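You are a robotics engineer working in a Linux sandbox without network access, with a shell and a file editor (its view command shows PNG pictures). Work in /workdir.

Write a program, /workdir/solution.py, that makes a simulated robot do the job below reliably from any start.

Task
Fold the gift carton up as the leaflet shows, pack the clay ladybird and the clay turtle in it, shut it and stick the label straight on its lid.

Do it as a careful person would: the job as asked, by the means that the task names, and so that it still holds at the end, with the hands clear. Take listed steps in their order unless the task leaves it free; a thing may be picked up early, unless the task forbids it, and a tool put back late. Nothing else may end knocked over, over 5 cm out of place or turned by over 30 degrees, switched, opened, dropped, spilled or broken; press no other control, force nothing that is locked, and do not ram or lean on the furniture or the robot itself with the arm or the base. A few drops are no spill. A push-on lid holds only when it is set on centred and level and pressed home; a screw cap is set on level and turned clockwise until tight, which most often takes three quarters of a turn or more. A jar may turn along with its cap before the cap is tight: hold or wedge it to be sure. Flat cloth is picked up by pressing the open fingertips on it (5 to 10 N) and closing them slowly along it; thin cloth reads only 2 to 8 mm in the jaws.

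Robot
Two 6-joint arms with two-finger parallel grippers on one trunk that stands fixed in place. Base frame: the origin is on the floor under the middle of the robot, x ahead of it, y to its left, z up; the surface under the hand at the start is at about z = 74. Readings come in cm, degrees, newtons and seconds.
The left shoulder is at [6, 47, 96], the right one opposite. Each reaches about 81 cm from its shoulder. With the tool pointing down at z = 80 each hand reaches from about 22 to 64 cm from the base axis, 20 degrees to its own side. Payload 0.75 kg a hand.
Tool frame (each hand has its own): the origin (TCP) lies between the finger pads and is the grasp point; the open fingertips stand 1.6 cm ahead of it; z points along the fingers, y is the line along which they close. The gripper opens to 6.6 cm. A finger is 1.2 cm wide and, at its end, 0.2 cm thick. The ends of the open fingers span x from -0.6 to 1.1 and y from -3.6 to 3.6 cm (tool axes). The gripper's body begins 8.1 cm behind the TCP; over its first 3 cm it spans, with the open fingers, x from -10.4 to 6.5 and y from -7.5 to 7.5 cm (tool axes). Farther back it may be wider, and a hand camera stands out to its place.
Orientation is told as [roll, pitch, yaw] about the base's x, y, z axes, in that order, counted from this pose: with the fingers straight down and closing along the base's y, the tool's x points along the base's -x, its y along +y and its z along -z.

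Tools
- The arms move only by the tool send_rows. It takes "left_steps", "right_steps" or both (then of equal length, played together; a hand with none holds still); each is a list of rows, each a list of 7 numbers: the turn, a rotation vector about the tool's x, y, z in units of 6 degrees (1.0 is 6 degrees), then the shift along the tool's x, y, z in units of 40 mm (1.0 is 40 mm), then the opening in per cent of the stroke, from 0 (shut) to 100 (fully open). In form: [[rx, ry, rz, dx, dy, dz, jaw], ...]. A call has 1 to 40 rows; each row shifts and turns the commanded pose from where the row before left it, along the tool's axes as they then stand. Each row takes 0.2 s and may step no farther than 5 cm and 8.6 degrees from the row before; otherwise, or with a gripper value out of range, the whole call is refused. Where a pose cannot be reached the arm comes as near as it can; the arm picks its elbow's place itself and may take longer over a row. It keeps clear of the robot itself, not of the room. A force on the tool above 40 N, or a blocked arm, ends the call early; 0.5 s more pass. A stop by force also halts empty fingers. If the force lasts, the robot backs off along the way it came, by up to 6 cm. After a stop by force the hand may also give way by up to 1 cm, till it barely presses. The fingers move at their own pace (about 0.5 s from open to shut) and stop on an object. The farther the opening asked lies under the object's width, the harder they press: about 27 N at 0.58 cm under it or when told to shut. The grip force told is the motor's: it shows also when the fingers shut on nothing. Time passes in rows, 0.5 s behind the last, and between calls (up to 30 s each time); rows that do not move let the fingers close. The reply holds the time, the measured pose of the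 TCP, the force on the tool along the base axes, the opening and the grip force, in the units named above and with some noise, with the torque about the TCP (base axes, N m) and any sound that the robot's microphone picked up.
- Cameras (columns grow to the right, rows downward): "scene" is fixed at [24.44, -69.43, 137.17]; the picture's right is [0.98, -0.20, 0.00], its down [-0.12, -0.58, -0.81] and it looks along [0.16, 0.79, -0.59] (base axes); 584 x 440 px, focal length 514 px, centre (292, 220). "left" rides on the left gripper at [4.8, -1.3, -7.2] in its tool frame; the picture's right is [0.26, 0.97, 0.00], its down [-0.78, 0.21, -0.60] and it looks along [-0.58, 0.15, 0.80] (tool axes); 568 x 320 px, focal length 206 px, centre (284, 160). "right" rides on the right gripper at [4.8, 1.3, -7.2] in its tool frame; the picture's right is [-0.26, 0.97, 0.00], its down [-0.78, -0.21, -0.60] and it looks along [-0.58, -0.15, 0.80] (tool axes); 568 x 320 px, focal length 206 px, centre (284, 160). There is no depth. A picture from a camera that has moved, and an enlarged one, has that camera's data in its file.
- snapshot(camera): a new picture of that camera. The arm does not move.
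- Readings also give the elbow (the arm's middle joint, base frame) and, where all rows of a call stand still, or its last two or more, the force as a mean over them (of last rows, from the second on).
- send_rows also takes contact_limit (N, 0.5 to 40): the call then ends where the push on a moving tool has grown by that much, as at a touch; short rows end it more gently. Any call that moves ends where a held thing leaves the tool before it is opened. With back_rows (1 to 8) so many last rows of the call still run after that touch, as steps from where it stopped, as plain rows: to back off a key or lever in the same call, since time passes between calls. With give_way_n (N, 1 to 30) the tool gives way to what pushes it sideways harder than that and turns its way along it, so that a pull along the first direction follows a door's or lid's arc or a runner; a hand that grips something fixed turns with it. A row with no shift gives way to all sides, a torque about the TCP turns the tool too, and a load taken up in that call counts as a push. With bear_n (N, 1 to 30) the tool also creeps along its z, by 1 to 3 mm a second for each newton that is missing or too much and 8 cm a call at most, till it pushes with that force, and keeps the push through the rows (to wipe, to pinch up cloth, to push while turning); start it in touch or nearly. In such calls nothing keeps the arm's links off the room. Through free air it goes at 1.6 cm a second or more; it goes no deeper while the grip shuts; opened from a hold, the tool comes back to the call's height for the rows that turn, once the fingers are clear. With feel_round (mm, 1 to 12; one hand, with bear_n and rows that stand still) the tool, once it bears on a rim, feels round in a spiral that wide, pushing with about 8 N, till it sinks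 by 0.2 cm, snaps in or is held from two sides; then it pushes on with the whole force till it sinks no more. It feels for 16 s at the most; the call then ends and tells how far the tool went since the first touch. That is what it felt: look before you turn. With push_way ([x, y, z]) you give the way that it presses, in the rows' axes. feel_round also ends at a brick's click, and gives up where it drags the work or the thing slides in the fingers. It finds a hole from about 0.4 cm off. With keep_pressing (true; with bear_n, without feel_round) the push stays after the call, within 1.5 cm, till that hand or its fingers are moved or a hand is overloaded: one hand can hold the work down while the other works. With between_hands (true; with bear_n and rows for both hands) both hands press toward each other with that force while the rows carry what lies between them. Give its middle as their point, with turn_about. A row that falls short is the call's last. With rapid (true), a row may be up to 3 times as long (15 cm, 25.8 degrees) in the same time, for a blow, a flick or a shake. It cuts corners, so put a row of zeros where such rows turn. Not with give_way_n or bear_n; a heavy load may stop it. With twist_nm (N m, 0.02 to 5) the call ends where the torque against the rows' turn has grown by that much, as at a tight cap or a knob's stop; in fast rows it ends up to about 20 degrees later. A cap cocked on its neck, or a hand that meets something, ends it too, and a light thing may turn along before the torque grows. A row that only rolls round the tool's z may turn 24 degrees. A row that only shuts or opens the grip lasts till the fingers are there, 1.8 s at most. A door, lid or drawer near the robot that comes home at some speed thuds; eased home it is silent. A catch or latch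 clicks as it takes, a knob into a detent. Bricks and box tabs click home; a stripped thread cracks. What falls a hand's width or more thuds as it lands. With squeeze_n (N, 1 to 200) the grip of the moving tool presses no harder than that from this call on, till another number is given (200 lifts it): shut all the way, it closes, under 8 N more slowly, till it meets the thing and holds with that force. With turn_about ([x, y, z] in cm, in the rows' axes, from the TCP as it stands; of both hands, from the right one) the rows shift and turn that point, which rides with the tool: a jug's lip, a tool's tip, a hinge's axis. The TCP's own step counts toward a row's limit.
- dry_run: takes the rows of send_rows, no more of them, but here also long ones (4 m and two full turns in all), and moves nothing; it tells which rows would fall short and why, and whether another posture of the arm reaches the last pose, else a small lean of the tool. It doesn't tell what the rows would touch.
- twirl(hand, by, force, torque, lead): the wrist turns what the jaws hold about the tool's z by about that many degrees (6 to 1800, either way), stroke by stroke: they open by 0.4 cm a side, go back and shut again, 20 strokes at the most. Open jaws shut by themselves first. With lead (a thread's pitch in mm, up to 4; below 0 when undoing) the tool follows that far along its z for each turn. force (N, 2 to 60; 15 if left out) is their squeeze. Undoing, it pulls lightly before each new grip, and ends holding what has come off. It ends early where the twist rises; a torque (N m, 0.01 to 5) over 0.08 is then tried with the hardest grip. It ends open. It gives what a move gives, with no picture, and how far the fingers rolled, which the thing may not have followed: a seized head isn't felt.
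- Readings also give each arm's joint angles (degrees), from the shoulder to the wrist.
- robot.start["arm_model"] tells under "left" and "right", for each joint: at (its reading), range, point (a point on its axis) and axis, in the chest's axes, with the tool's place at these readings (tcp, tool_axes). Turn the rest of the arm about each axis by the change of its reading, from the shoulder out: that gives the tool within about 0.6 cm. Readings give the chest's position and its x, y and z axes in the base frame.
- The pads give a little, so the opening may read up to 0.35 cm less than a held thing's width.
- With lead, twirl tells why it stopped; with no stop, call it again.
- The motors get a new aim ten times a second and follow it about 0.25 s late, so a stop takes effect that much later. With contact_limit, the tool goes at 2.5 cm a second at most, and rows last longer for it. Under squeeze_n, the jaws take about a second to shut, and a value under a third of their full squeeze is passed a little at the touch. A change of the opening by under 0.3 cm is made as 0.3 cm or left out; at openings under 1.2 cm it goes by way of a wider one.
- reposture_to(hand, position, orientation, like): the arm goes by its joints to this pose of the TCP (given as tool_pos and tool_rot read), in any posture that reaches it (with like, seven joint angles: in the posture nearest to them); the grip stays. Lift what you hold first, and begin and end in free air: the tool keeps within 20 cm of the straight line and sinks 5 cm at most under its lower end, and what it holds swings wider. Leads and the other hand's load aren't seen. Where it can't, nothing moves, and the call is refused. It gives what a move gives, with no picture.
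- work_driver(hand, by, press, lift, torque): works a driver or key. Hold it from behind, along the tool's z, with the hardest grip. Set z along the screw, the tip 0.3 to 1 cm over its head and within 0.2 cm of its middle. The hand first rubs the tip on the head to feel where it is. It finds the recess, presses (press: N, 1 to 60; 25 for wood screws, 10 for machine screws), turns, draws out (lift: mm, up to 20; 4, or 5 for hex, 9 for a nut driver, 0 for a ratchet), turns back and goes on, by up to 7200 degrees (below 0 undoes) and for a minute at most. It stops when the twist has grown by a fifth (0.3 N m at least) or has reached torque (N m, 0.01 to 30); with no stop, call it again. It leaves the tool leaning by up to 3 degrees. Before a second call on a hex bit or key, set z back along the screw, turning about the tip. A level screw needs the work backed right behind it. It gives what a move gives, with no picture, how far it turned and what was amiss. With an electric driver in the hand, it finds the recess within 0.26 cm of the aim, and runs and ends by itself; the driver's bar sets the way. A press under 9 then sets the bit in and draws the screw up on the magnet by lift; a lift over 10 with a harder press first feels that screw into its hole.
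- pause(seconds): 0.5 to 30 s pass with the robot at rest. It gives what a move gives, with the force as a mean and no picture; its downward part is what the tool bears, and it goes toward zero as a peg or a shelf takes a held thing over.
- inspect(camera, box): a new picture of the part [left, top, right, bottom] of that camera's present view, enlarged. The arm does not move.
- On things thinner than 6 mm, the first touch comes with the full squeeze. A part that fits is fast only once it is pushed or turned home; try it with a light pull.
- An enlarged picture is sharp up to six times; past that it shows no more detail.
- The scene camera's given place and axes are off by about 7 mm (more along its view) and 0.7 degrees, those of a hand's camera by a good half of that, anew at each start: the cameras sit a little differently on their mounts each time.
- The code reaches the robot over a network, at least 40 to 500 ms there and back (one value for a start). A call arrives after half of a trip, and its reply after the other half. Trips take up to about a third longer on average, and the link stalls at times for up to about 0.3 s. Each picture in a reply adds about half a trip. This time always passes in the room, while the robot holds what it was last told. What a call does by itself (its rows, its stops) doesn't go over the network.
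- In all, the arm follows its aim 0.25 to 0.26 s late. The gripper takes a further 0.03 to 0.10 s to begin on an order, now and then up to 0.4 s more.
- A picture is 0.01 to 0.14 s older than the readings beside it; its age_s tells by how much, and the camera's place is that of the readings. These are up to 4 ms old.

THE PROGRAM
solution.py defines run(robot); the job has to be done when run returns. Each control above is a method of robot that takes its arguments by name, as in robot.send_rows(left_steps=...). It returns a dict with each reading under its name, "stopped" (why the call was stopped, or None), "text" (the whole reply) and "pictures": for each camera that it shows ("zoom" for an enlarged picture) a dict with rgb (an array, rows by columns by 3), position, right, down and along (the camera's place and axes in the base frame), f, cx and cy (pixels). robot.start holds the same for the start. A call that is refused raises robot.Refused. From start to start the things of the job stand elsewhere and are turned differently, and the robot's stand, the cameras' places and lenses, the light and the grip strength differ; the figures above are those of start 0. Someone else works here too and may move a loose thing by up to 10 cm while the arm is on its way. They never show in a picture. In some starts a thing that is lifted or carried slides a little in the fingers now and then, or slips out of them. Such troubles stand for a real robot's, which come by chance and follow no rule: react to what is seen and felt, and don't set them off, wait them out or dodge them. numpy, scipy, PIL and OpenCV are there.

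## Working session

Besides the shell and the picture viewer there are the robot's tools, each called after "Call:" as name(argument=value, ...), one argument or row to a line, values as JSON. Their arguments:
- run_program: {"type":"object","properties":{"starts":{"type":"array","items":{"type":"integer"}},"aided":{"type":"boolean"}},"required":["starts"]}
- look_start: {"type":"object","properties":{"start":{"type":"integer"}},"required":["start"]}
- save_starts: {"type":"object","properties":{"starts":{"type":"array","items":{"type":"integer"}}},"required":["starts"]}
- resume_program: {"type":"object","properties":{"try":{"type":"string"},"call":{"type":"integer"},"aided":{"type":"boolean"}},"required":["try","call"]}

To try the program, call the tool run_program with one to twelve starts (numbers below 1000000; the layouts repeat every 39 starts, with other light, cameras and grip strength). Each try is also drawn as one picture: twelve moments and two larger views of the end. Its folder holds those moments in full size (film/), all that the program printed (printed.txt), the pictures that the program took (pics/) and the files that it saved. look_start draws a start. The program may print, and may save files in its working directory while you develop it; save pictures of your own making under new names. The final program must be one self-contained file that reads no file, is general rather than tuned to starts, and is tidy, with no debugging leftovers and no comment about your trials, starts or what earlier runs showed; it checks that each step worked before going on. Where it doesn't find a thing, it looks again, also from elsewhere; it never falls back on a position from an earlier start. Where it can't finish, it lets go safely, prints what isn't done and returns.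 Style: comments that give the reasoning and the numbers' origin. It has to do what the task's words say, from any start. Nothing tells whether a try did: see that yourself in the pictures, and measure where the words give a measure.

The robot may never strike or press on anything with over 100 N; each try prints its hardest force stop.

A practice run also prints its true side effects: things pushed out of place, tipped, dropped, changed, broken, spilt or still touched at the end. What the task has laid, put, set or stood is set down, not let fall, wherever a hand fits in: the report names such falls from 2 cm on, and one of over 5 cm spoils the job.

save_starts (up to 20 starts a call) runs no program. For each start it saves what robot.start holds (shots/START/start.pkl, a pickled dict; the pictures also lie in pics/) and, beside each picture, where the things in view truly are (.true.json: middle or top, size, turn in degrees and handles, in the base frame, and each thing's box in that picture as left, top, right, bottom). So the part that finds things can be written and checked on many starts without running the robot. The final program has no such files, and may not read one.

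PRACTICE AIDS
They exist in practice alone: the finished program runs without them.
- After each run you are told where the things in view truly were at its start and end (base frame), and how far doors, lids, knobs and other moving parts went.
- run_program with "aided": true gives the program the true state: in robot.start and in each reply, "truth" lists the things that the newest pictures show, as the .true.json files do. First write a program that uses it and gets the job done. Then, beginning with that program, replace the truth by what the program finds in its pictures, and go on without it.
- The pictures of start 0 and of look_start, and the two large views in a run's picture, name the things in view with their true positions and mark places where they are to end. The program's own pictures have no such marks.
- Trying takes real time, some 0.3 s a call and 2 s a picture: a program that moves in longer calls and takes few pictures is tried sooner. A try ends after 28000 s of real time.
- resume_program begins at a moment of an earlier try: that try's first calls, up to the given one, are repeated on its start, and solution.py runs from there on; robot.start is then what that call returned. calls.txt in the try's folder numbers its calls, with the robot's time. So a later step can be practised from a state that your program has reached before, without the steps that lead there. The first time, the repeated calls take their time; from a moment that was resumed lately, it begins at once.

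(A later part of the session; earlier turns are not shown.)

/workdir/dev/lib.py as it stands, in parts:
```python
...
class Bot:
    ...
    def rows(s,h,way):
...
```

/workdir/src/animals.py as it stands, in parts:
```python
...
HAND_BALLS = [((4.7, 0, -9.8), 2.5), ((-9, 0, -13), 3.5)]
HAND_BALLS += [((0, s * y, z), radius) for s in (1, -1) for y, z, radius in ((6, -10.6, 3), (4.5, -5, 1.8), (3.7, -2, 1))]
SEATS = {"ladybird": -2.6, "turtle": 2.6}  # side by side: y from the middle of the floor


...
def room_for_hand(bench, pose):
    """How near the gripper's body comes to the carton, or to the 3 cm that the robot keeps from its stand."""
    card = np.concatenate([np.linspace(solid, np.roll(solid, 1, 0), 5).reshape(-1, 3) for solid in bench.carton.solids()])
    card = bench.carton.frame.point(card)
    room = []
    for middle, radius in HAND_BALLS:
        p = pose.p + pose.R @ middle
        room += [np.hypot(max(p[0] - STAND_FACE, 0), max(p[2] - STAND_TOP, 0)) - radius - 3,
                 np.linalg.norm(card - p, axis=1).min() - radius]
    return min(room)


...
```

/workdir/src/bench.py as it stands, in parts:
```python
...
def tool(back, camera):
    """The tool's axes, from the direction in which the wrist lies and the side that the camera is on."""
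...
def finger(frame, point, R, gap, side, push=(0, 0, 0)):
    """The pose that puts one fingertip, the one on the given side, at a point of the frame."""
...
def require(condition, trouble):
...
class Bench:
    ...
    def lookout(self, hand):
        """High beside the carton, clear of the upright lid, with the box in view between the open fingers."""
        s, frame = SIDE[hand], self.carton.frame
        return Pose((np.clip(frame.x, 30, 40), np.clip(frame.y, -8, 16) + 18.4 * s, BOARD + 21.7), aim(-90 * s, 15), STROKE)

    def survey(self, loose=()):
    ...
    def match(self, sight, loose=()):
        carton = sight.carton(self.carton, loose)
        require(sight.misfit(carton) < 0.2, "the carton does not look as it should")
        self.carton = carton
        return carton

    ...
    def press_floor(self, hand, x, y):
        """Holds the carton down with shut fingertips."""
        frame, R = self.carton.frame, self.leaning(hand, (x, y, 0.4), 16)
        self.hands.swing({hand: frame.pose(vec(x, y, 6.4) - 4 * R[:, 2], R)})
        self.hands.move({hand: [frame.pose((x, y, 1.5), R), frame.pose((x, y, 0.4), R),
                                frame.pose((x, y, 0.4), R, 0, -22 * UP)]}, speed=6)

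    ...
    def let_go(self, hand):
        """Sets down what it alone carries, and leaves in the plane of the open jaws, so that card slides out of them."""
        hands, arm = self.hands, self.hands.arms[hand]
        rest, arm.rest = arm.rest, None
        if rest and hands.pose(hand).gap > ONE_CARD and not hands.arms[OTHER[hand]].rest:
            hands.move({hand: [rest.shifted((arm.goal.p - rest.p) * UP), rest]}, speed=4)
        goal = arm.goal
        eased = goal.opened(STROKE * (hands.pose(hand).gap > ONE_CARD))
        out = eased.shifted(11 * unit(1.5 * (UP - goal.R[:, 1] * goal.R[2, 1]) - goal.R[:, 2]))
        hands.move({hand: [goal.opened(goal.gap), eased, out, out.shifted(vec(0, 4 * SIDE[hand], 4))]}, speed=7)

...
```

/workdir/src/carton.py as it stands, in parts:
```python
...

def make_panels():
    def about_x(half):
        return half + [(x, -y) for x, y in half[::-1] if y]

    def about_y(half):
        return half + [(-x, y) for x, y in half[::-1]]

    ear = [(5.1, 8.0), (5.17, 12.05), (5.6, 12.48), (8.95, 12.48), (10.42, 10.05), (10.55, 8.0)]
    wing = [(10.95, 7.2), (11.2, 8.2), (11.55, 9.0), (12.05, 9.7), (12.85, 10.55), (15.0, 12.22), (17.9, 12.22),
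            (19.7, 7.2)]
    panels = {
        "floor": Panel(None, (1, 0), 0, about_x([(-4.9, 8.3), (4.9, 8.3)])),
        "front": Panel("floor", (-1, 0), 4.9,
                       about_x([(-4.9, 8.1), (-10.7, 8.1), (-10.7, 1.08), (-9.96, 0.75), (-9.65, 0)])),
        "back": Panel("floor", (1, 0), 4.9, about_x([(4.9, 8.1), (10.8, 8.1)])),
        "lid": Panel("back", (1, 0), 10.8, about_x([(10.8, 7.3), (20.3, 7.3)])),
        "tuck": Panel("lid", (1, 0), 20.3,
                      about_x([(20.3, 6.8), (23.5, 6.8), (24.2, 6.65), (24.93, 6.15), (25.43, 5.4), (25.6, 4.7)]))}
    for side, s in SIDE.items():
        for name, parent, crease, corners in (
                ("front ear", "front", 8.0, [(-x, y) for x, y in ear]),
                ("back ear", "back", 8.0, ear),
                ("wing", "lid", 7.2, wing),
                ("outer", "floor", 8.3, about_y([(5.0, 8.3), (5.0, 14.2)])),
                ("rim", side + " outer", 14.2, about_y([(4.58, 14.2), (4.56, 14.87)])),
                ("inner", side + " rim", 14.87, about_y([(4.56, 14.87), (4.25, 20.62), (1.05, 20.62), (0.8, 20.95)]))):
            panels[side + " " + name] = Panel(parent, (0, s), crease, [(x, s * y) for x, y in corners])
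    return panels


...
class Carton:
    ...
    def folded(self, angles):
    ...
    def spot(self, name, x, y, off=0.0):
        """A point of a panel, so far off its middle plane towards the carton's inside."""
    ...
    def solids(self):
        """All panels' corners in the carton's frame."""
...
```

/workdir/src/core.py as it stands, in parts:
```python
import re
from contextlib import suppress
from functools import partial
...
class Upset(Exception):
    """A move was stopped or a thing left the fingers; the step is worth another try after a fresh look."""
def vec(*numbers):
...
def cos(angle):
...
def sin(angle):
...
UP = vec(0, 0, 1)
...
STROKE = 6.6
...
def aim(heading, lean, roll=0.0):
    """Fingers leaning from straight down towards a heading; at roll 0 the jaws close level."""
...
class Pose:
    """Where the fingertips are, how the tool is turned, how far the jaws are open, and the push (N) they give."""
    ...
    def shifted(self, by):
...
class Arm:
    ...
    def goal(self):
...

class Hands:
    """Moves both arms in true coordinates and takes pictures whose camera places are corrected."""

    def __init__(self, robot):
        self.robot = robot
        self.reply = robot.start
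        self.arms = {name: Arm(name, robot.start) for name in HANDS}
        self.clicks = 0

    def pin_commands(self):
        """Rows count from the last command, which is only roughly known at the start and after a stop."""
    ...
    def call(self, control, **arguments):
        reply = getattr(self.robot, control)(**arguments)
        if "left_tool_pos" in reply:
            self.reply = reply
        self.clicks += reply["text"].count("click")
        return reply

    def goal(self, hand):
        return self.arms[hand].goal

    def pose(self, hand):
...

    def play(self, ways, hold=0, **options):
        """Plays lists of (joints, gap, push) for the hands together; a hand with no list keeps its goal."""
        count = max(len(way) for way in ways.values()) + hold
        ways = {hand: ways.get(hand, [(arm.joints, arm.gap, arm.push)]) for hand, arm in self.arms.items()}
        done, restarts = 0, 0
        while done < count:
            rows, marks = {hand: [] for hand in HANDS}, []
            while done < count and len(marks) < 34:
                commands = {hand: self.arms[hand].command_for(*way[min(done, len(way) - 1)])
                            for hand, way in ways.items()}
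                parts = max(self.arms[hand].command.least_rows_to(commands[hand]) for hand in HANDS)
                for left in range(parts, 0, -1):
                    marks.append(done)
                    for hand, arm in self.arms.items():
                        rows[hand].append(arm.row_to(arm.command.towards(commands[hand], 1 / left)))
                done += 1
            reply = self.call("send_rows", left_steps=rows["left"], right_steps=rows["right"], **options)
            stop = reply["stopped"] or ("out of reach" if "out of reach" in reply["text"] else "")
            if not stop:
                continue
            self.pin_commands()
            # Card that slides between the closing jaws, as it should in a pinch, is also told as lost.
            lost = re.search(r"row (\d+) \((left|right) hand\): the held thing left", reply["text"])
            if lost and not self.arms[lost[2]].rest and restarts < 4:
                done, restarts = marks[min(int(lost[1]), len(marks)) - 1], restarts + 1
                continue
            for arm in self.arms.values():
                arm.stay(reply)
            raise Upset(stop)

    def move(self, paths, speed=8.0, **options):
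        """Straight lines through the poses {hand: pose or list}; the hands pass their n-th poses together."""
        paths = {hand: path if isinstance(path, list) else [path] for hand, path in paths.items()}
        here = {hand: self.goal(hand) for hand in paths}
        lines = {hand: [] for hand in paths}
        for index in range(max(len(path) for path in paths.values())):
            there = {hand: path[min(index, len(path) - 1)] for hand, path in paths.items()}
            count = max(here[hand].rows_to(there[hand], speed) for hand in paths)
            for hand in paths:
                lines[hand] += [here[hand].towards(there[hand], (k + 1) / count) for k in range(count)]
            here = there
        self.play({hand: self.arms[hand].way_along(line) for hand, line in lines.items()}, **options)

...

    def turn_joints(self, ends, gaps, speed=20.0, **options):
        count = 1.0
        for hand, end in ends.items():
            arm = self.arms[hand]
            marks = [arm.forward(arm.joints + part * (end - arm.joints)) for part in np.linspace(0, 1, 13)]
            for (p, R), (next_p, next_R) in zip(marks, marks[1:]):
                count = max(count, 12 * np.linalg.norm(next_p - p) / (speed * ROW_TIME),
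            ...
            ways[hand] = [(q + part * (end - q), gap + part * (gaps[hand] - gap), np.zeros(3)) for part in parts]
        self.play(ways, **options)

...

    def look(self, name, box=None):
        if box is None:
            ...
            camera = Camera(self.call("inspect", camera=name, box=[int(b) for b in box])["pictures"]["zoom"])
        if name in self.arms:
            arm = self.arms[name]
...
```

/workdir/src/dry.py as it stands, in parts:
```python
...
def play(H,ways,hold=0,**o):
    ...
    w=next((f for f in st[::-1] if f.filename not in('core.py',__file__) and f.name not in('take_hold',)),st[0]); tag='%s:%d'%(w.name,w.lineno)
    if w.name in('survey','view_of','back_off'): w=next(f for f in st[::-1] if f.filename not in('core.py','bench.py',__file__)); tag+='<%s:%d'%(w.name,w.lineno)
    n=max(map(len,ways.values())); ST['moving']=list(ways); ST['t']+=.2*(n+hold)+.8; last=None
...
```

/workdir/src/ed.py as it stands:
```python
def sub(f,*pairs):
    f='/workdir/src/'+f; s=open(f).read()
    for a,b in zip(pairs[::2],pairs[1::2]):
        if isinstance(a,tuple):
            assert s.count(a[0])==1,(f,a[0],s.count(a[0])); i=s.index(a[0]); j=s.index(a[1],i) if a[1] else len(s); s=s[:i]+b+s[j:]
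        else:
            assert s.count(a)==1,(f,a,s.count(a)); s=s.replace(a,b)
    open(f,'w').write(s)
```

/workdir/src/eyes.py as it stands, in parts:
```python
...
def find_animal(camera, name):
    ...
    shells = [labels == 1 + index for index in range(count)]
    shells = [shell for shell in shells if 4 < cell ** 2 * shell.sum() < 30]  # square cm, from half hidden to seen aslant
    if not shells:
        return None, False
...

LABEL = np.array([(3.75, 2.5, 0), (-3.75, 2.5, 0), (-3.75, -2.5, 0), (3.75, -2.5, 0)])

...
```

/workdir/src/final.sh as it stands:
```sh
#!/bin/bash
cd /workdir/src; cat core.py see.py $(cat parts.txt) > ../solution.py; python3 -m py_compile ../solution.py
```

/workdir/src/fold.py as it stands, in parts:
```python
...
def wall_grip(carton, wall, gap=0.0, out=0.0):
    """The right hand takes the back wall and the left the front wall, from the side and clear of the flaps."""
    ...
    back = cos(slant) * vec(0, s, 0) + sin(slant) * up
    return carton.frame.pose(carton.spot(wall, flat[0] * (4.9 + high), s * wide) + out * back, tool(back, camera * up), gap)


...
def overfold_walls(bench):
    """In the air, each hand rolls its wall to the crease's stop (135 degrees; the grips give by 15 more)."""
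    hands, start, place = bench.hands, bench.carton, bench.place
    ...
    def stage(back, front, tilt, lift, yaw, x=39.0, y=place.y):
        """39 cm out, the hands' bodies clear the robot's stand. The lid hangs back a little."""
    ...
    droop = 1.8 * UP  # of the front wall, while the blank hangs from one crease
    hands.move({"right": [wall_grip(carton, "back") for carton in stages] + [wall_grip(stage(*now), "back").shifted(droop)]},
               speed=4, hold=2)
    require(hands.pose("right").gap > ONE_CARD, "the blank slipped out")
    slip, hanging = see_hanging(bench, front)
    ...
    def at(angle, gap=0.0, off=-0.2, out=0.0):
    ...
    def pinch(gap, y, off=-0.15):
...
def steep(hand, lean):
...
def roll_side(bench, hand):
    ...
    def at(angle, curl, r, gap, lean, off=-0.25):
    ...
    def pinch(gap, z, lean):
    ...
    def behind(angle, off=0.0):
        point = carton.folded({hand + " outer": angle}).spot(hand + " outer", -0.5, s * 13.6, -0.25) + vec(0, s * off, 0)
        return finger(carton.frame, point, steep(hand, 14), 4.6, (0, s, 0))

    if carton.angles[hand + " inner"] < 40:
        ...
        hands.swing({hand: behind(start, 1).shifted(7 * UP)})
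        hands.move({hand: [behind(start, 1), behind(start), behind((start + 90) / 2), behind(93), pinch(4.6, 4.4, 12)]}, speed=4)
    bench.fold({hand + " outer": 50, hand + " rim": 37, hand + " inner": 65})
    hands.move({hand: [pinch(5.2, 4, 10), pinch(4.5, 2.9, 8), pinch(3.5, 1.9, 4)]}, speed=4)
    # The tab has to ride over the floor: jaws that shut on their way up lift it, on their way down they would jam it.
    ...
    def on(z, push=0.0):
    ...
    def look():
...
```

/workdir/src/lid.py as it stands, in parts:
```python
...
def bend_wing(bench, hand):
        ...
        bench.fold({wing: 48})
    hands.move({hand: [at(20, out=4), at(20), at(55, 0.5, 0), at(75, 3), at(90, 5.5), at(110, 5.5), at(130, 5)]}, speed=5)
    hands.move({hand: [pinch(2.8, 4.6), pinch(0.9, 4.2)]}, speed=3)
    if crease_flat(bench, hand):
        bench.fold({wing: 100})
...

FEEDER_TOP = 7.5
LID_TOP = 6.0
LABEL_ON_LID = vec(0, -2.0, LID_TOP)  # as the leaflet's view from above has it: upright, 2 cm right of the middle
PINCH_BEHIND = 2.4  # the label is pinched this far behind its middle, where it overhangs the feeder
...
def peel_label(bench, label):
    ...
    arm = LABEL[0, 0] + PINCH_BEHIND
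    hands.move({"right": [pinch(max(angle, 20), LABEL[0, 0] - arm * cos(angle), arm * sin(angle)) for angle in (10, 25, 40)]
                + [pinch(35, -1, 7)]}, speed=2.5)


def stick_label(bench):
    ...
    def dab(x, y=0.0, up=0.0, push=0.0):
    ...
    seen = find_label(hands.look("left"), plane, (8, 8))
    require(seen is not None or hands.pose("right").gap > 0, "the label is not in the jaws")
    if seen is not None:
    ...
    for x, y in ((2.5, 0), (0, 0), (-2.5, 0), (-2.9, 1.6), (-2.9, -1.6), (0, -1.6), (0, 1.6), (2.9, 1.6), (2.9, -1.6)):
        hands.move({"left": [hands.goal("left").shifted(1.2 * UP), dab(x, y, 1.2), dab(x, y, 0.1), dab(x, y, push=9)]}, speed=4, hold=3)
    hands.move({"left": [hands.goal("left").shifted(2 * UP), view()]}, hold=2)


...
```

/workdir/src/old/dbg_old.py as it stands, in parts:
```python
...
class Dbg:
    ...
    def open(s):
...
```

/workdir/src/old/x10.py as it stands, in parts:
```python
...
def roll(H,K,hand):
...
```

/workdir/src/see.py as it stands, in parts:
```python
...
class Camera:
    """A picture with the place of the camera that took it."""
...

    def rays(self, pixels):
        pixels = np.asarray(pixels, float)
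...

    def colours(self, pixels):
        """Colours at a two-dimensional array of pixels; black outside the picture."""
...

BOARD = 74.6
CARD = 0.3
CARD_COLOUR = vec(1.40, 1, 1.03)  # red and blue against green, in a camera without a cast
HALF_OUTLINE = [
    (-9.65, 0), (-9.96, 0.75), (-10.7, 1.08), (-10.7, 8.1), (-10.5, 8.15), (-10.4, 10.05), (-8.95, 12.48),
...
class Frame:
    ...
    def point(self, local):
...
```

```bash
cd /workdir/src; PYTHONPATH=.:$PYTHONPATH python3 - <<'E'
from ed import sub
sub('core.py',
'import re\n','''"""Folds the gift carton as its leaflet shows, packs the two clay animals, shuts the lid and sticks the label on.

The arms are soft and their readings are off by degrees, while the folds need a millimetre or two. So both arms are
first calibrated on the flat blank. From then on every pose comes from a model of the carton as stiff panels on
creases, which is matched to the hand cameras' pictures before and after each step.
"""
import re
''',
'''        self.clicks += reply["text"].count("click")
        return reply
''','''        self.clicks += reply["text"].count("click")
        if stop_in(reply) and control != "reposture_to":
            self.pin_commands()
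        return reply
''',
'''class Hands:
''','''def stop_in(reply):
    return reply["stopped"] or ("out of reach" if "out of reach" in reply["text"] else "")


class Hands:
''',
'def play(self, ways, hold=0, **options):','def play(self, ways, hold=0):',
'''right_steps=rows["right"], **options)
            stop = reply["stopped"] or ("out of reach" if "out of reach" in reply["text"] else "")
            if not stop:
                continue
            self.pin_commands()
''','''right_steps=rows["right"])
            if not stop_in(reply):
                continue
''',
'raise Upset(stop)','raise Upset(stop_in(reply))',
'def move(self, paths, speed=8.0, **options):','def move(self, paths, speed=8.0, hold=0):',
'for hand, line in lines.items()}, **options)','for hand, line in lines.items()}, hold)',
'def turn_joints(self, ends, gaps, speed=20.0, **options):','def turn_joints(self, ends, gaps, speed, hold=0):',
'self.play(ways, **options)','self.play(ways, hold)',
('    def look(self, name, box=None):','        if name in self.arms:'),'''    def look(self, name):
        camera = Camera(self.call("snapshot", camera=name)["pictures"][name])
''')
sub('see.py',
('    def rays(self, pixels):','    def colours'),'',
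'''BOARD = 74.6
CARD = 0.3
''','''BOARD = 74.6  # the top of the blue board, which lies on the table
CARD = 0.3  # the card's thickness
''',
'HALF_OUTLINE = [','''# The left half of the die cut from the middle of the floor, as measured on a plan view of the blank.
HALF_OUTLINE = [''')
sub('eyes.py',
'''    shells = [shell for shell in shells if 4 < cell ** 2 * shell.sum() < 30]  # square cm, from half hidden to seen aslant
''','''    # A shell covers 4 square cm when half hidden, and up to 30 when seen aslant.
    shells = [shell for shell in shells if 4 < cell ** 2 * shell.sum() < 30]
''',
'LABEL = np.array(','# The corners of the 7.5 by 5 cm label.\nLABEL = np.array(')
sub('carton.py','def make_panels():\n','def make_panels():\n    """The die cut, parted along the creases that show on the blank."""\n')
sub('bench.py',
'''        return Pose((np.clip(frame.x, 30, 40), np.clip(frame.y, -8, 16) + 18.4 * s, BOARD + 21.7), aim(-90 * s, 15), STROKE)
''','''        beside = np.clip(frame.x, 30, 40), np.clip(frame.y, -8, 16) + 18.4 * s, BOARD + 21.7
        return Pose(beside, aim(-90 * s, 15), STROKE)
''',
'"""Sets down what it alone carries, and leaves in the plane of the open jaws, so that card slides out of them."""','"""Sets down what it alone carries, and leaves in the plane of the open jaws, so that card slides out."""',
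'"""Holds the carton down with shut fingertips."""','"""Holds the carton down with shut fingertips; with the joints\' friction, more would near the 40 N stop."""',
'-22 * UP','-20 * UP',
'''        carton = sight.carton(self.carton, loose)
        require(''','''        """A good match leaves a few per cent of misfit, a wrong one a third or more."""
        carton = sight.carton(self.carton, loose)
        require(''')
sub('animals.py',
'''HAND_BALLS += [((0, s * y, z), radius) for s in (1, -1) for y, z, radius in ((6, -10.6, 3), (4.5, -5, 1.8), (3.7, -2, 1))]
''','''HAND_BALLS += [((0, s * y, z), radius) for s in (1, -1)
               for y, z, radius in ((6, -10.6, 3), (4.5, -5, 1.8), (3.7, -2, 1))]
''',
'''    card = np.concatenate([np.linspace(solid, np.roll(solid, 1, 0), 5).reshape(-1, 3) for solid in bench.carton.solids()])
    card = bench.carton.frame.point(card)
''','''    edges = [np.linspace(solid, np.roll(solid, 1, 0), 5).reshape(-1, 3) for solid in bench.carton.solids()]
    card = bench.carton.frame.point(np.concatenate(edges))
''')
sub('fold.py',
'''    return carton.frame.pose(carton.spot(wall, flat[0] * (4.9 + high), s * wide) + out * back, tool(back, camera * up), gap)
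''','''    point = carton.spot(wall, flat[0] * (4.9 + high), s * wide)
    return carton.frame.pose(point + out * back, tool(back, camera * up), gap)
''',
'''    hands.move({"right": [wall_grip(carton, "back") for carton in stages] + [wall_grip(stage(*now), "back").shifted(droop)]},
               speed=4, hold=2)
''','''    way_up = [wall_grip(carton, "back") for carton in stages] + [wall_grip(stage(*now), "back").shifted(droop)]
    hands.move({"right": way_up}, speed=4, hold=2)
''',
'the grips give by 15 more','the grips give by up to 20 more',
'''        point = carton.folded({hand + " outer": angle}).spot(hand + " outer", -0.5, s * 13.6, -0.25) + vec(0, s * off, 0)
        return finger(carton.frame, point, steep(hand, 14), 4.6, (0, s, 0))
''','''        point = carton.folded({hand + " outer": angle}).spot(hand + " outer", -0.5, s * 13.6, -0.25)
        return finger(carton.frame, point + vec(0, s * off, 0), steep(hand, 14), 4.6, (0, s, 0))
''',
'''        hands.move({hand: [behind(start, 1), behind(start), behind((start + 90) / 2), behind(93), pinch(4.6, 4.4, 12)]}, speed=4)
''','''        hands.move({hand: [behind(start, 1), behind(start), behind((start + 90) / 2), behind(93),
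                           pinch(4.6, 4.4, 12)]}, speed=4)
''')
sub('lid.py',
'''    hands.move({hand: [at(20, out=4), at(20), at(55, 0.5, 0), at(75, 3), at(90, 5.5), at(110, 5.5), at(130, 5)]}, speed=5)
''','''    hands.move({hand: [at(20, out=4), at(20), at(55, 0.5, 0), at(75, 3), at(90, 5.5), at(110, 5.5), at(130, 5)]},
               speed=5)
''',
'''    hands.move({"right": [pinch(max(angle, 20), LABEL[0, 0] - arm * cos(angle), arm * sin(angle)) for angle in (10, 25, 40)]
                + [pinch(35, -1, 7)]}, speed=2.5)
''','''    arc = [pinch(max(angle, 20), LABEL[0, 0] - arm * cos(angle), arm * sin(angle)) for angle in (10, 25, 40)]
    hands.move({"right": arc + [pinch(35, -1, 7)]}, speed=2.5)
''',
'''        hands.move({"left": [hands.goal("left").shifted(1.2 * UP), dab(x, y, 1.2), dab(x, y, 0.1), dab(x, y, push=9)]}, speed=4, hold=3)
''','''        hands.move({"left": [hands.goal("left").shifted(1.2 * UP), dab(x, y, 1.2), dab(x, y, 0.1), dab(x, y, push=9)]},
                   speed=4, hold=3)
''',
'''    require(seen is not None or hands.pose("right").gap > 0,''','''    # Against a lid in glare the label may not show; then the jaws tell, since empty ones read exactly 0.
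    require(seen is not None or hands.pose("right").gap > 0,''',
'''FEEDER_TOP = 7.5
LID_TOP = 6.0
''','''FEEDER_TOP, LID_TOP = 7.5, 6.0  # above the board
''')
E
./final.sh; cd ..; awk 'length>120{print FILENAME":"FNR": "length}' solution.py; grep -n "options" solution.py; grep -n -o "\.move(.*contact_limit.*\|squeeze_n.*\|give_way.*" solution.py; python3 - <<'E'
import ast
t=ast.parse(open('/workdir/solution.py').read())
print({(n.func.attr,k.arg) for n in ast.walk(t) if isinstance(n,ast.Call) and isinstance(n.func,ast.Attribute) and n.func.attr in('move','play','turn_joints','look','swing') for k in n.keywords})
E
grep -h "mis " runs/072*/log.txt | grep -o "mis [0-9.]*" | sort | tail -3
```

```text
373:squeeze_n=squeeze, **{hand + "_steps": [arm.row_to(arm.command)] * 2})
{('swing', 'cocked'), ('turn_joints', 'hold'), ('move', 'speed'), ('move', 'hold'), ('swing', 'speed')}
mis 0.075
mis 0.076
mis 0.077
```

```bash
cd /workdir/src; cat d.sh; timeout 400 ./d.sh 0 6 2>&1 | tail -20
```

```text
python3 dry.py "$@" 2>&1 | grep -v "^[a-z_]*:[0-9]* \([lr].[a-z0-9]*/stand -\?0[^;]*;* *\)*$"
pick_up:74 l.f+/stand 0.4@0; l.rail/stand 0.2@0
roll_side:316 l.rail/r.rail 0.2@6x2
roll_side:319 l.rail/r.rail 0.2@0x2
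let_go:114 l.rail/r.rail 0.5@6x2
peel_label:198 r.wrist/stand -0.2@0; r.f+/feeder 0.5@6x2; r.f+/label 0.2@6x2; r.f-/label -0.0@0x2
peel_label:203 r.f+/feeder 0.6@0x2; r.f+/label 0.1@6x2; r.f-/feeder 0.6@0x2; r.f-/label -0.5@6x2; r.wrist/stand 0.3@0
t 897.1000000000007
```

```bash
cd /workdir/src; PYTHONPATH=.:$PYTHONPATH python3 - <<'E'
from ed import sub
sub('bench.py','A good match leaves a few per cent of misfit, a wrong one a third or more.','Shade and blur leave a right match under a tenth of misfit; twice that tells of a wrong one.')
sub('lid.py','Against a lid in glare the label may not show; then the jaws tell, since empty ones read exactly 0.','Where the label does not show, the jaws tell whether it is there: empty ones read exactly 0.')
E
./final.sh; mkdir -p ../bak/073; cp *.py *.sh parts.txt ../bak/073/; cd ..; wc -l solution.py; grep -c DBG solution.py
```

```text
1981 solution.py
0
```

Call:
run_program(
  starts=[78,79,80,81,82,83,84,85,86,87,88,89],
)

```text
start 78: the program ran to its end; ended at 931 s after 378 calls; force stops 1, the hardest at 40 N; side effects: none; picture: runs/073_start78/film.png
truly, at the start (base frame, cm): gift carton middle [28.6, 1.7, 74.7], turned -90.0 degrees; clay ladybird middle [40.0, 39.9, 75.5], turned 72.0 degrees; gift carton inside top [29.0, 1.7, 74.9], turned -90.0 degrees; clay turtle middle [25.7, 32.9, 75.5], turned 55.0 degrees; label middle [39.0, -30.4, 82.1], turned -90.0 degrees; gift carton left inner wall middle [28.7, 19.4, 74.7], turned to -0.0 degrees (shut 90.0, open 0.0); gift carton left wall top middle [28.7, 16.2, 74.7], turned to -0.0 degrees (shut 90.0, open 0.0); gift carton right back ear middle [36.3, -8.5, 74.7], turned to 0.0 degrees (shut 90.0, open 0.0); gift carton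 left back ear middle [36.4, 11.7, 74.7], turned to 0.0 degrees (shut 90.0, open 0.0); gift carton right outer wall middle [28.6, -9.6, 74.7], turned to 0.0 degrees (shut 90.0, open 0.0); gift carton left outer wall middle [28.7, 13.0, 74.7], turned to 0.0 degrees (shut 90.0, open 0.0); gift carton back wall middle [36.5, 1.6, 74.7], turned to -0.0 degrees (shut 90.0, open 0.0); gift carton right wall top middle [28.6, -12.9, 74.7], turned to -0.0 degrees (shut 90.0, open 0.0); blue craft board middle [36.1, 1.6, 74.3], turned -90.0 degrees; gift carton left lid wing middle [44.2, 10.9, 74.7], turned to 0.0 degrees (shut 90.0, open 0.0); gift carton right lid wing middle [44.1, -7.8, 74.7], turned to 0.0 degrees (shut 90.0, open 0.0)
truly, at the end (base frame, cm): gift carton inside top [38.2, 5.2, 74.9], turned -81.0 degrees; label middle [37.9, 2.9, 80.6], turned -82.0 degrees; gift carton lid middle [37.8, 5.1, 80.4], turned to 91.5 degrees (shut 90.0, open 0.0); gift carton left wall top middle [36.6, 13.1, 80.6], turned to 94.3 degrees (shut 90.0, open 0.0); gift carton right wall top middle [39.0, -2.8, 80.6], turned to 94.0 degrees (shut 90.0, open 0.0); gift carton back wall middle [42.6, 5.9, 77.7], turned to 91.3 degrees (shut 90.0, open 0.0); gift carton right lid wing middle [38.9, -1.6, 78.3], turned to 100.9 degrees (shut 90.0, open 0.0); gift carton tuck flap middle [33.2, 4.5, 77.6], turned to 88.1 degrees (shut 90.0, open 0.0); gift carton front wall middle [32.9, 4.4, 77.7], turned to 89.2 degrees (shut 90.0, open 0.0); gift carton left inner wall middle [36.6, 12.7, 77.7], turned to 85.0 degrees (shut 90.0, open 0.0); gift carton right inner wall middle [38.9, -2.4, 77.7], turned to 85.3 degrees (shut 90.0, open 0.0); gift carton right outer wall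 middle [39.0, -3.1, 77.7], turned to 89.6 degrees (shut 90.0, open 0.0); blue craft board middle [36.1, 1.7, 74.3], turned -90.0 degrees; label feeder middle [43.5, -30.4, 78.3], turned -90.0 degrees; leaflet middle [70.5, -4.7, 87.3], turned -88.0 degrees
truly, parts that move: gift carton left inner wall turns from 90 (shut) to 0 (open) degrees: -0 at the start, -0.2 to 109.7 on the way, 85 at the end; gift carton left wall top turns from 90 (shut) to 0 (open) degrees: -0 at the start, -0.5 to 98.7 on the way, 94.3 at the end; gift carton right back ear turns from 90 (shut) to 0 (open) degrees: 0 at the start, -1.5 to 172 on the way, 89.5 at the end; gift carton left back ear turns from 90 (shut) to 0 (open) degrees: 0 at the start, -1.4 to 172 on the way, 89.4 at the end; gift carton right outer wall turns from 90 (shut) to 0 (open) degrees: 0 at the start, -4.6 to 91.2 on the way, 89.6 at the end; gift carton left outer wall turns from 90 (shut) to 0 (open) degrees: 0 at the start, -2.7 to 90.6 on the way, 89.6 at the end; gift carton back wall turns from 90 (shut) to 0 (open) degrees: -0 at the start, -0 to 136.4 on the way, 91.3 at the end; gift carton right wall top turns from 90 (shut) to 0 (open) degrees: -0 at the start, -0 to 95.7 on the way, 94 at the end
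Done.

start 79: the program ran to its end; ended at 929 s after 353 calls; force stops 0; side effects: none; picture: runs/073_start79/film.png
truly, at the start (base frame, cm): gift carton middle [33.3, 9.7, 74.7], turned -90.0 degrees; clay ladybird middle [30.7, 46.8, 75.5], turned -174.0 degrees; gift carton inside top [33.7, 9.7, 74.9], turned -90.0 degrees; clay turtle middle [46.7, 37.3, 75.5], turned 174.0 degrees; label middle [44.0, -22.3, 82.1], turned -90.0 degrees; gift carton right front ear middle [25.6, -0.5, 74.7], turned to -0.0 degrees (shut 90.0, open 0.0); gift carton right outer wall middle [33.3, -1.6, 74.7], turned to 0.0 degrees (shut 90.0, open 0.0); gift carton front wall middle [25.5, 9.7, 74.7], turned to 0.0 degrees (shut 90.0, open 0.0); gift carton right wall top middle [33.4, -4.9, 74.7], turned to -0.0 degrees (shut 90.0, open 0.0); gift carton right inner wall middle [33.4, -8.1, 74.7], turned to -0.0 degrees (shut 90.0, open 0.0); gift carton right back ear middle [41.0, -0.4, 74.7], turned to 0.0 degrees (shut 90.0, open 0.0); gift carton left inner wall middle [33.2, 27.5, 74.7], turned to -0.0 degrees (shut 90.0, open 0.0); gift carton back wall middle [41.2, 9.7, 74.7], turned to -0.0 degrees (shut 90.0, open 0.0); blue craft board middle [40.8, 9.7, 74.3], turned -90.0 degrees; gift carton left wall top middle [33.2, 24.3, 74.7], turned to -0.0 degrees (shut 90.0, open 0.0); gift carton left outer wall middle [33.3, 21.0, 74.7], turned to 0.0 degrees (shut 90.0, open 0.0)
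truly, at the end (base frame, cm): label middle [38.2, 9.5, 80.6], turned -81.0 degrees; gift carton lid middle [37.8, 11.5, 80.4], turned to 91.5 degrees (shut 90.0, open 0.0); gift carton left wall top middle [36.5, 19.4, 80.6], turned to 93.7 degrees (shut 90.0, open 0.0); gift carton right wall top middle [39.1, 3.6, 80.6], turned to 93.8 degrees (shut 90.0, open 0.0); gift carton back wall middle [42.6, 12.3, 77.7], turned to 91.3 degrees (shut 90.0, open 0.0); gift carton right lid wing middle [39.0, 4.8, 78.3], turned to 100.8 degrees (shut 90.0, open 0.0); gift carton tuck flap middle [33.2, 10.8, 77.6], turned to 88.1 degrees (shut 90.0, open 0.0); gift carton front wall middle [32.9, 10.7, 77.7], turned to 89.2 degrees (shut 90.0, open 0.0); gift carton left inner wall middle [36.6, 19.1, 77.7], turned to 85.6 degrees (shut 90.0, open 0.0); gift carton left outer wall middle [36.5, 19.8, 77.7], turned to 89.5 degrees (shut 90.0, open 0.0); gift carton right inner wall middle [39.0, 4.0, 77.7], turned to 85.5 degrees (shut 90.0, open 0.0); gift carton right outer wall middle [39.1, 3.3, 77.7], turned to 89.6 degrees (shut 90.0, open 0.0); blue craft board middle [40.7, 9.8, 74.3], turned -90.0 degrees; label feeder middle [48.5, -22.2, 78.3], turned -90.0 degrees; leaflet middle [75.2, 16.5, 87.3], turned -90.0 degrees
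truly, parts that move: gift carton right front ear turns from 90 (shut) to 0 (open) degrees: -0 at the start, -1.3 to 172 on the way, 89.9 at the end; gift carton right outer wall turns from 90 (shut) to 0 (open) degrees: 0 at the start, -5.3 to 90.4 on the way, 89.6 at the end; gift carton front wall turns from 90 (shut) to 0 (open) degrees: 0 at the start, 0 to 141.2 on the way, 89.2 at the end; gift carton right wall top turns from 90 (shut) to 0 (open) degrees: -0 at the start, -0 to 95.7 on the way, 93.8 at the end; gift carton right inner wall turns from 90 (shut) to 0 (open) degrees: -0 at the start, -0 to 109.6 on the way, 85.5 at the end; gift carton right back ear turns from 90 (shut) to 0 (open) degrees: 0 at the start, -2 to 172 on the way, 90 at the end; gift carton left inner wall turns from 90 (shut) to 0 (open) degrees: -0 at the start, -0 to 109.3 on the way, 85.6 at the end; gift carton back wall turns from 90 (shut) to 0 (open) degrees: -0 at the start, -0 to 136.6 on the way, 91.3 at the end
Done.

start 80: the program ran to its end; ended at 931 s after 374 calls; force stops 0; side effects: none; picture: runs/073_start80/film.png
truly, at the start (base frame, cm): gift carton middle [33.2, -2.0, 74.7], turned -90.0 degrees; clay ladybird middle [47.2, 24.2, 75.5], turned 162.0 degrees; gift carton inside top [33.6, -2.0, 74.9], turned -90.0 degrees; clay turtle middle [36.4, 30.0, 75.5], turned 124.0 degrees; label middle [43.5, -34.1, 82.1], turned -90.0 degrees; gift carton left inner wall middle [33.3, 15.7, 74.7], turned to -0.0 degrees (shut 90.0, open 0.0); gift carton left wall top middle [33.3, 12.5, 74.7], turned to -0.0 degrees (shut 90.0, open 0.0); gift carton left outer wall middle [33.2, 9.3, 74.7], turned to 0.0 degrees (shut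 90.0, open 0.0); gift carton right front ear middle [25.4, -12.1, 74.7], turned to -0.0 degrees (shut 90.0, open 0.0); gift carton front wall middle [25.4, -2.0, 74.7], turned to 0.0 degrees (shut 90.0, open 0.0); gift carton right outer wall middle [33.1, -13.3, 74.7], turned to 0.0 degrees (shut 90.0, open 0.0); gift carton left front ear middle [25.5, 8.1, 74.7], turned to -0.0 degrees (shut 90.0, open 0.0); gift carton left back ear middle [40.9, 8.0, 74.7], turned to 0.0 degrees (shut 90.0, open 0.0); gift carton right wall top middle [33.1, -16.6, 74.7], turned to -0.0 degrees (shut 90.0, open 0.0); gift carton right inner wall middle [33.1, -19.8, 74.7], turned to -0.0 degrees (shut 90.0, open 0.0); gift carton right back ear middle [40.8, -12.2, 74.7], turned to 0.0 degrees (shut 90.0, open 0.0)
truly, at the end (base frame, cm): gift carton inside top [38.8, 5.0, 74.9], turned -79.0 degrees; label middle [38.6, 3.1, 80.6], turned -79.0 degrees; gift carton lid middle [38.5, 4.9, 80.4], turned to 91.5 degrees (shut 90.0, open 0.0); gift carton left wall top middle [36.9, 12.8, 80.6], turned to 93.8 degrees (shut 90.0, open 0.0); gift carton right wall top middle [40.0, -3.0, 80.6], turned to 92.9 degrees (shut 90.0, open 0.0); gift carton back wall middle [43.2, 5.8, 77.7], turned to 91.3 degrees (shut 90.0, open 0.0); gift carton right lid wing middle [39.9, -1.8, 78.3], turned to 100.7 degrees (shut 90.0, open 0.0); gift carton tuck flap middle [33.9, 4.0, 77.6], turned to 88.1 degrees (shut 90.0, open 0.0); gift carton front wall middle [33.6, 3.9, 77.7], turned to 89.2 degrees (shut 90.0, open 0.0); gift carton left inner wall middle [36.9, 12.4, 77.7], turned to 85.5 degrees (shut 90.0, open 0.0); gift carton left outer wall middle [36.8, 13.1, 77.7], turned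 to 89.5 degrees (shut 90.0, open 0.0); gift carton right inner wall middle [39.9, -2.6, 77.7], turned to 86.4 degrees (shut 90.0, open 0.0); gift carton right outer wall middle [40.1, -3.3, 77.7], turned to 89.6 degrees (shut 90.0, open 0.0); blue craft board middle [40.6, -2.0, 74.3], turned -90.0 degrees; label feeder middle [48.0, -34.1, 78.3], turned -90.0 degrees; leaflet middle [76.5, 1.0, 87.3], turned -89.0 degrees
truly, parts that move: gift carton left inner wall turns from 90 (shut) to 0 (open) degrees: -0 at the start, -0 to 109.4 on the way, 85.5 at the end; gift carton left wall top turns from 90 (shut) to 0 (open) degrees: -0 at the start, -0 to 98.7 on the way, 93.8 at the end; gift carton left outer wall turns from 90 (shut) to 0 (open) degrees: 0 at the start, -1.5 to 90.6 on the way, 89.5 at the end; gift carton right front ear turns from 90 (shut) to 0 (open) degrees: -0 at the start, -1.3 to 172 on the way, 89.8 at the end; gift carton front wall turns from 90 (shut) to 0 (open) degrees: 0 at the start, 0 to 141.4 on the way, 89.2 at the end; gift carton right outer wall turns from 90 (shut) to 0 (open) degrees: 0 at the start, -5.2 to 91.5 on the way, 89.6 at the end; gift carton left front ear turns from 90 (shut) to 0 (open) degrees: -0 at the start, -10.2 to 172 on the way, 89.4 at the end; gift carton left back ear turns from 90 (shut) to 0 (open) degrees: 0 at the start, -1.4 to 172 on the way, 89.4 at the end
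Done.

start 81: the program ran to its end; ended at 1035 s after 356 calls; force stops 1, the hardest at 40 N; side effects: none; picture: runs/073_start81/film.png
truly, at the start (base frame, cm): gift carton middle [33.5, 0.1, 74.7], turned -90.0 degrees; clay ladybird middle [50.1, 21.9, 75.5], turned -81.0 degrees; gift carton inside top [33.9, 0.1, 74.9], turned -90.0 degrees; clay turtle middle [49.0, 34.8, 75.5], turned -90.0 degrees; label middle [43.9, -32.0, 82.1], turned -90.0 degrees; gift carton left inner wall middle [33.6, 17.8, 74.7], turned to -0.0 degrees (shut 90.0, open 0.0); gift carton right outer wall middle [33.4, -11.2, 74.7], turned to 0.0 degrees (shut 90.0, open 0.0); gift carton left wall top middle [33.5, 14.6, 74.7], turned to -0.0 degrees (shut 90.0, open 0.0); gift carton right wall top middle [33.4, -14.5, 74.7], turned to -0.0 degrees (shut 90.0, open 0.0); gift carton right back ear middle [41.1, -10.1, 74.7], turned to 0.0 degrees (shut 90.0, open 0.0); gift carton right front ear middle [25.7, -10.0, 74.7], turned to -0.0 degrees (shut 90.0, open 0.0); gift carton right inner wall middle [33.4, -17.7, 74.7], turned to -0.0 degrees (shut 90.0, open 0.0); gift carton back wall middle [41.4, 0.0, 74.7], turned to -0.0 degrees (shut 90.0, open 0.0); gift carton left outer wall middle [33.5, 11.4, 74.7], turned to 0.0 degrees (shut 90.0, open 0.0); blue craft board middle [41.0, 0.0, 74.3], turned -90.0 degrees; gift carton left back ear middle [41.2, 10.2, 74.7], turned to 0.0 degrees (shut 90.0, open 0.0)
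truly, at the end (base frame, cm): gift carton inside top [38.7, 5.4, 74.9], turned -80.0 degrees; label middle [38.5, 3.4, 80.6], turned -82.0 degrees; gift carton lid middle [38.4, 5.3, 80.4], turned to 91.5 degrees (shut 90.0, open 0.0); gift carton right wall top middle [39.7, -2.6, 80.6], turned to 93.9 degrees (shut 90.0, open 0.0); gift carton left wall top middle [37.0, 13.2, 80.6], turned to 94.0 degrees (shut 90.0, open 0.0); gift carton back wall middle [43.1, 6.2, 77.7], turned to 91.3 degrees (shut 90.0, open 0.0); gift carton right lid wing middle [39.6, -1.3, 78.3], turned to 101.2 degrees (shut 90.0, open 0.0); gift carton tuck flap middle [33.8, 4.5, 77.6], turned to 88.1 degrees (shut 90.0, open 0.0); gift carton front wall middle [33.5, 4.5, 77.7], turned to 89.1 degrees (shut 90.0, open 0.0); gift carton right inner wall middle [39.7, -2.2, 77.7], turned to 85.3 degrees (shut 90.0, open 0.0); gift carton left inner wall middle [37.0, 12.9, 77.7], turned to 85.3 degrees (shut 90.0, open 0.0); gift carton right outer wall middle [39.8, -2.9, 77.7], turned to 89.6 degrees (shut 90.0, open 0.0); blue craft board middle [40.9, 0.1, 74.3], turned -90.0 degrees; label feeder middle [48.4, -32.0, 78.3], turned -90.0 degrees; leaflet middle [76.3, -1.9, 87.3], turned -87.0 degrees
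truly, parts that move: gift carton left inner wall turns from 90 (shut) to 0 (open) degrees: -0 at the start, -0 to 109.9 on the way, 85.3 at the end; gift carton right outer wall turns from 90 (shut) to 0 (open) degrees: 0 at the start, -3.3 to 91.5 on the way, 89.6 at the end; gift carton left wall top turns from 90 (shut) to 0 (open) degrees: -0 at the start, -0 to 98.4 on the way, 94 at the end; gift carton right wall top turns from 90 (shut) to 0 (open) degrees: -0 at the start, -0 to 95.4 on the way, 93.9 at the end; gift carton right back ear turns from 90 (shut) to 0 (open) degrees: 0 at the start, -1.9 to 172 on the way, 90 at the end; gift carton right front ear turns from 90 (shut) to 0 (open) degrees: -0 at the start, -1.3 to 172 on the way, 89.8 at the end; gift carton right inner wall turns from 90 (shut) to 0 (open) degrees: -0 at the start, -0 to 110 on the way, 85.3 at the end; gift carton back wall turns from 90 (shut) to 0 (open) degrees: -0 at the start, -0 to 136.3 on the way, 91.3 at the end
Done.

start 82: the program ran to its end; ended at 995 s after 387 calls; force stops 0; side effects: none; picture: runs/073_start82/film.png
truly, at the start (base frame, cm): gift carton middle [33.6, 15.4, 74.7], turned -91.0 degrees; clay ladybird middle [46.3, 38.0, 75.5], turned 106.0 degrees; gift carton inside top [34.0, 15.3, 74.9], turned -91.0 degrees; clay turtle middle [39.0, 53.6, 75.5], turned -89.0 degrees; label middle [43.8, -16.8, 82.1], turned -91.0 degrees; gift carton right wall top middle [33.4, 0.8, 74.7], turned to -0.0 degrees (shut 90.0, open 0.0); gift carton right outer wall middle [33.5, 4.1, 74.7], turned to 0.0 degrees (shut 90.0, open 0.0); gift carton right inner wall middle [33.4, -2.4, 74.7], turned to -0.0 degrees (shut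 90.0, open 0.0); gift carton right back ear middle [41.2, 5.1, 74.7], turned to 0.0 degrees (shut 90.0, open 0.0); gift carton right front ear middle [25.8, 5.3, 74.7], turned to -0.0 degrees (shut 90.0, open 0.0); gift carton right lid wing middle [49.0, 5.8, 74.7], turned to 0.0 degrees (shut 90.0, open 0.0); gift carton back wall middle [41.5, 15.3, 74.7], turned to -0.0 degrees (shut 90.0, open 0.0); blue craft board middle [41.1, 15.3, 74.3], turned -91.0 degrees; gift carton front wall middle [25.8, 15.4, 74.7], turned to 0.0 degrees (shut 90.0, open 0.0); label feeder middle [48.4, -16.8, 78.3], turned -91.0 degrees; gift carton lid middle [49.1, 15.2, 74.7], turned to -0.0 degrees (shut 90.0, open 0.0)
truly, at the end (base frame, cm): gift carton inside top [39.3, 13.2, 74.9], turned -81.0 degrees; label middle [39.4, 11.0, 80.6], turned -82.0 degrees; gift carton lid middle [38.9, 13.2, 80.4], turned to 91.5 degrees (shut 90.0, open 0.0); gift carton right wall top middle [40.1, 5.2, 80.6], turned to 93.7 degrees (shut 90.0, open 0.0); gift carton left wall top middle [37.7, 21.1, 80.6], turned to 94.0 degrees (shut 90.0, open 0.0); gift carton back wall middle [43.7, 13.9, 77.7], turned to 91.3 degrees (shut 90.0, open 0.0); gift carton right lid wing middle [40.1, 6.5, 78.3], turned to 101.1 degrees (shut 90.0, open 0.0); gift carton front wall middle [34.0, 12.4, 77.7], turned to 89.2 degrees (shut 90.0, open 0.0); gift carton right inner wall middle [40.0, 5.6, 77.7], turned to 85.6 degrees (shut 90.0, open 0.0); gift carton left inner wall middle [37.7, 20.7, 77.7], turned to 85.3 degrees (shut 90.0, open 0.0); gift carton right outer wall middle [40.2, 4.9, 77.7], turned to 89.6 degrees (shut 90.0, open 0.0); gift carton left outer wall middle [37.6, 21.4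, 77.7], turned to 89.6 degrees (shut 90.0, open 0.0); blue craft board middle [41.0, 15.3, 74.3], turned -91.0 degrees; label feeder middle [48.2, -17.0, 78.3], turned -89.0 degrees; leaflet middle [75.8, 8.7, 87.3], turned -87.0 degrees
truly, parts that move: gift carton right wall top turns from 90 (shut) to 0 (open) degrees: -0 at the start, -0 to 95.7 on the way, 93.7 at the end; gift carton right outer wall turns from 90 (shut) to 0 (open) degrees: 0 at the start, -6.8 to 90.4 on the way, 89.6 at the end; gift carton right inner wall turns from 90 (shut) to 0 (open) degrees: -0 at the start, -0 to 110.2 on the way, 85.6 at the end; gift carton right back ear turns from 90 (shut) to 0 (open) degrees: 0 at the start, 0 to 172 on the way, 90 at the end; gift carton right front ear turns from 90 (shut) to 0 (open) degrees: -0 at the start, -1.3 to 172 on the way, 89.9 at the end; gift carton right lid wing turns from 90 (shut) to 0 (open) degrees: 0 at the start, -2.3 to 172 on the way, 101.1 at the end; gift carton back wall turns from 90 (shut) to 0 (open) degrees: -0 at the start, -0 to 135 on the way, 91.3 at the end; gift carton front wall turns from 90 (shut) to 0 (open) degrees: 0 at the start, 0 to 139.8 on the way, 89.2 at the end
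Done.

start 83: the program ran to its end; ended at 939 s after 376 calls; force stops 0; side effects: none; picture: runs/073_start83/film.png
truly, at the start (base frame, cm): gift carton middle [29.0, 3.0, 74.7], turned -90.0 degrees; clay ladybird middle [38.1, 26.7, 75.5], turned -131.0 degrees; gift carton inside top [29.4, 3.0, 74.9], turned -90.0 degrees; clay turtle middle [49.6, 28.2, 75.5], turned 53.0 degrees; label middle [39.5, -29.0, 82.1], turned -90.0 degrees; gift carton right wall top middle [29.0, -11.6, 74.7], turned to -0.0 degrees (shut 90.0, open 0.0); gift carton right inner wall middle [29.0, -14.8, 74.7], turned to -0.0 degrees (shut 90.0, open 0.0); gift carton right outer wall middle [29.0, -8.3, 74.7], turned to 0.0 degrees (shut 90.0, open 0.0); gift carton right back ear middle [36.7, -7.1, 74.7], turned to 0.0 degrees (shut 90.0, open 0.0); gift carton right lid wing middle [44.5, -6.3, 74.7], turned to 0.0 degrees (shut 90.0, open 0.0); gift carton right front ear middle [21.3, -7.1, 74.7], turned to -0.0 degrees (shut 90.0, open 0.0); label feeder middle [44.1, -29.0, 78.3], turned -90.0 degrees; gift carton back wall middle [36.9, 3.0, 74.7], turned to -0.0 degrees (shut 90.0, open 0.0); blue craft board middle [36.5, 3.0, 74.3], turned -90.0 degrees; gift carton left inner wall middle [29.0, 20.8, 74.7], turned to -0.0 degrees (shut 90.0, open 0.0); gift carton left wall top middle [29.0, 17.6, 74.7], turned to -0.0 degrees (shut 90.0, open 0.0)
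truly, at the end (base frame, cm): gift carton inside top [39.1, 5.7, 74.9], turned -79.0 degrees; label middle [39.0, 3.5, 80.6], turned -79.0 degrees; gift carton lid middle [38.8, 5.6, 80.4], turned to 91.5 degrees (shut 90.0, open 0.0); gift carton right wall top middle [40.3, -2.3, 80.6], turned to 93.6 degrees (shut 90.0, open 0.0); gift carton left wall top middle [37.2, 13.5, 80.6], turned to 94.2 degrees (shut 90.0, open 0.0); gift carton back wall middle [43.5, 6.5, 77.7], turned to 91.3 degrees (shut 90.0, open 0.0); gift carton right lid wing middle [40.2, -1.0, 78.3], turned to 100.3 degrees (shut 90.0, open 0.0); gift carton tuck flap middle [34.2, 4.7, 77.6], turned to 88.1 degrees (shut 90.0, open 0.0); gift carton front wall middle [33.9, 4.7, 77.7], turned to 89.2 degrees (shut 90.0, open 0.0); gift carton right inner wall middle [40.2, -1.9, 77.7], turned to 85.7 degrees (shut 90.0, open 0.0); gift carton left inner wall middle [37.3, 13.1, 77.7], turned to 85.1 degrees (shut 90.0, open 0.0); gift carton right outer wall middle [40.3, -2.6, 77.7], turned to 89.6 degrees (shut 90.0, open 0.0); gift carton left outer wall middle [37.1, 13.8, 77.7], turned to 89.6 degrees (shut 90.0, open 0.0); blue craft board middle [36.4, 3.0, 74.3], turned -90.0 degrees; label feeder middle [44.1, -29.0, 78.3], turned -90.0 degrees; leaflet middle [71.7, -1.9, 87.3], turned -88.0 degrees
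truly, parts that move: gift carton right wall top turns from 90 (shut) to 0 (open) degrees: -0 at the start, -0 to 95.5 on the way, 93.6 at the end; gift carton right inner wall turns from 90 (shut) to 0 (open) degrees: -0 at the start, -0 to 110.2 on the way, 85.7 at the end; gift carton right outer wall turns from 90 (shut) to 0 (open) degrees: 0 at the start, -5.2 to 90.4 on the way, 89.6 at the end; gift carton right back ear turns from 90 (shut) to 0 (open) degrees: 0 at the start, -5.5 to 172 on the way, 89.9 at the end; gift carton right lid wing turns from 90 (shut) to 0 (open) degrees: 0 at the start, -2.8 to 172 on the way, 100.3 at the end; gift carton right front ear turns from 90 (shut) to 0 (open) degrees: -0 at the start, -1.3 to 172 on the way, 89.5 at the end; gift carton back wall turns from 90 (shut) to 0 (open) degrees: -0 at the start, -0 to 138.4 on the way, 91.3 at the end; gift carton left inner wall turns from 90 (shut) to 0 (open) degrees: -0 at the start, -0 to 109.1 on the way, 85.1 at the end
Done.

start 84: the program ran to its end; ended at 952 s after 381 calls; force stops 0; side effects: none; picture: runs/073_start84/film.png
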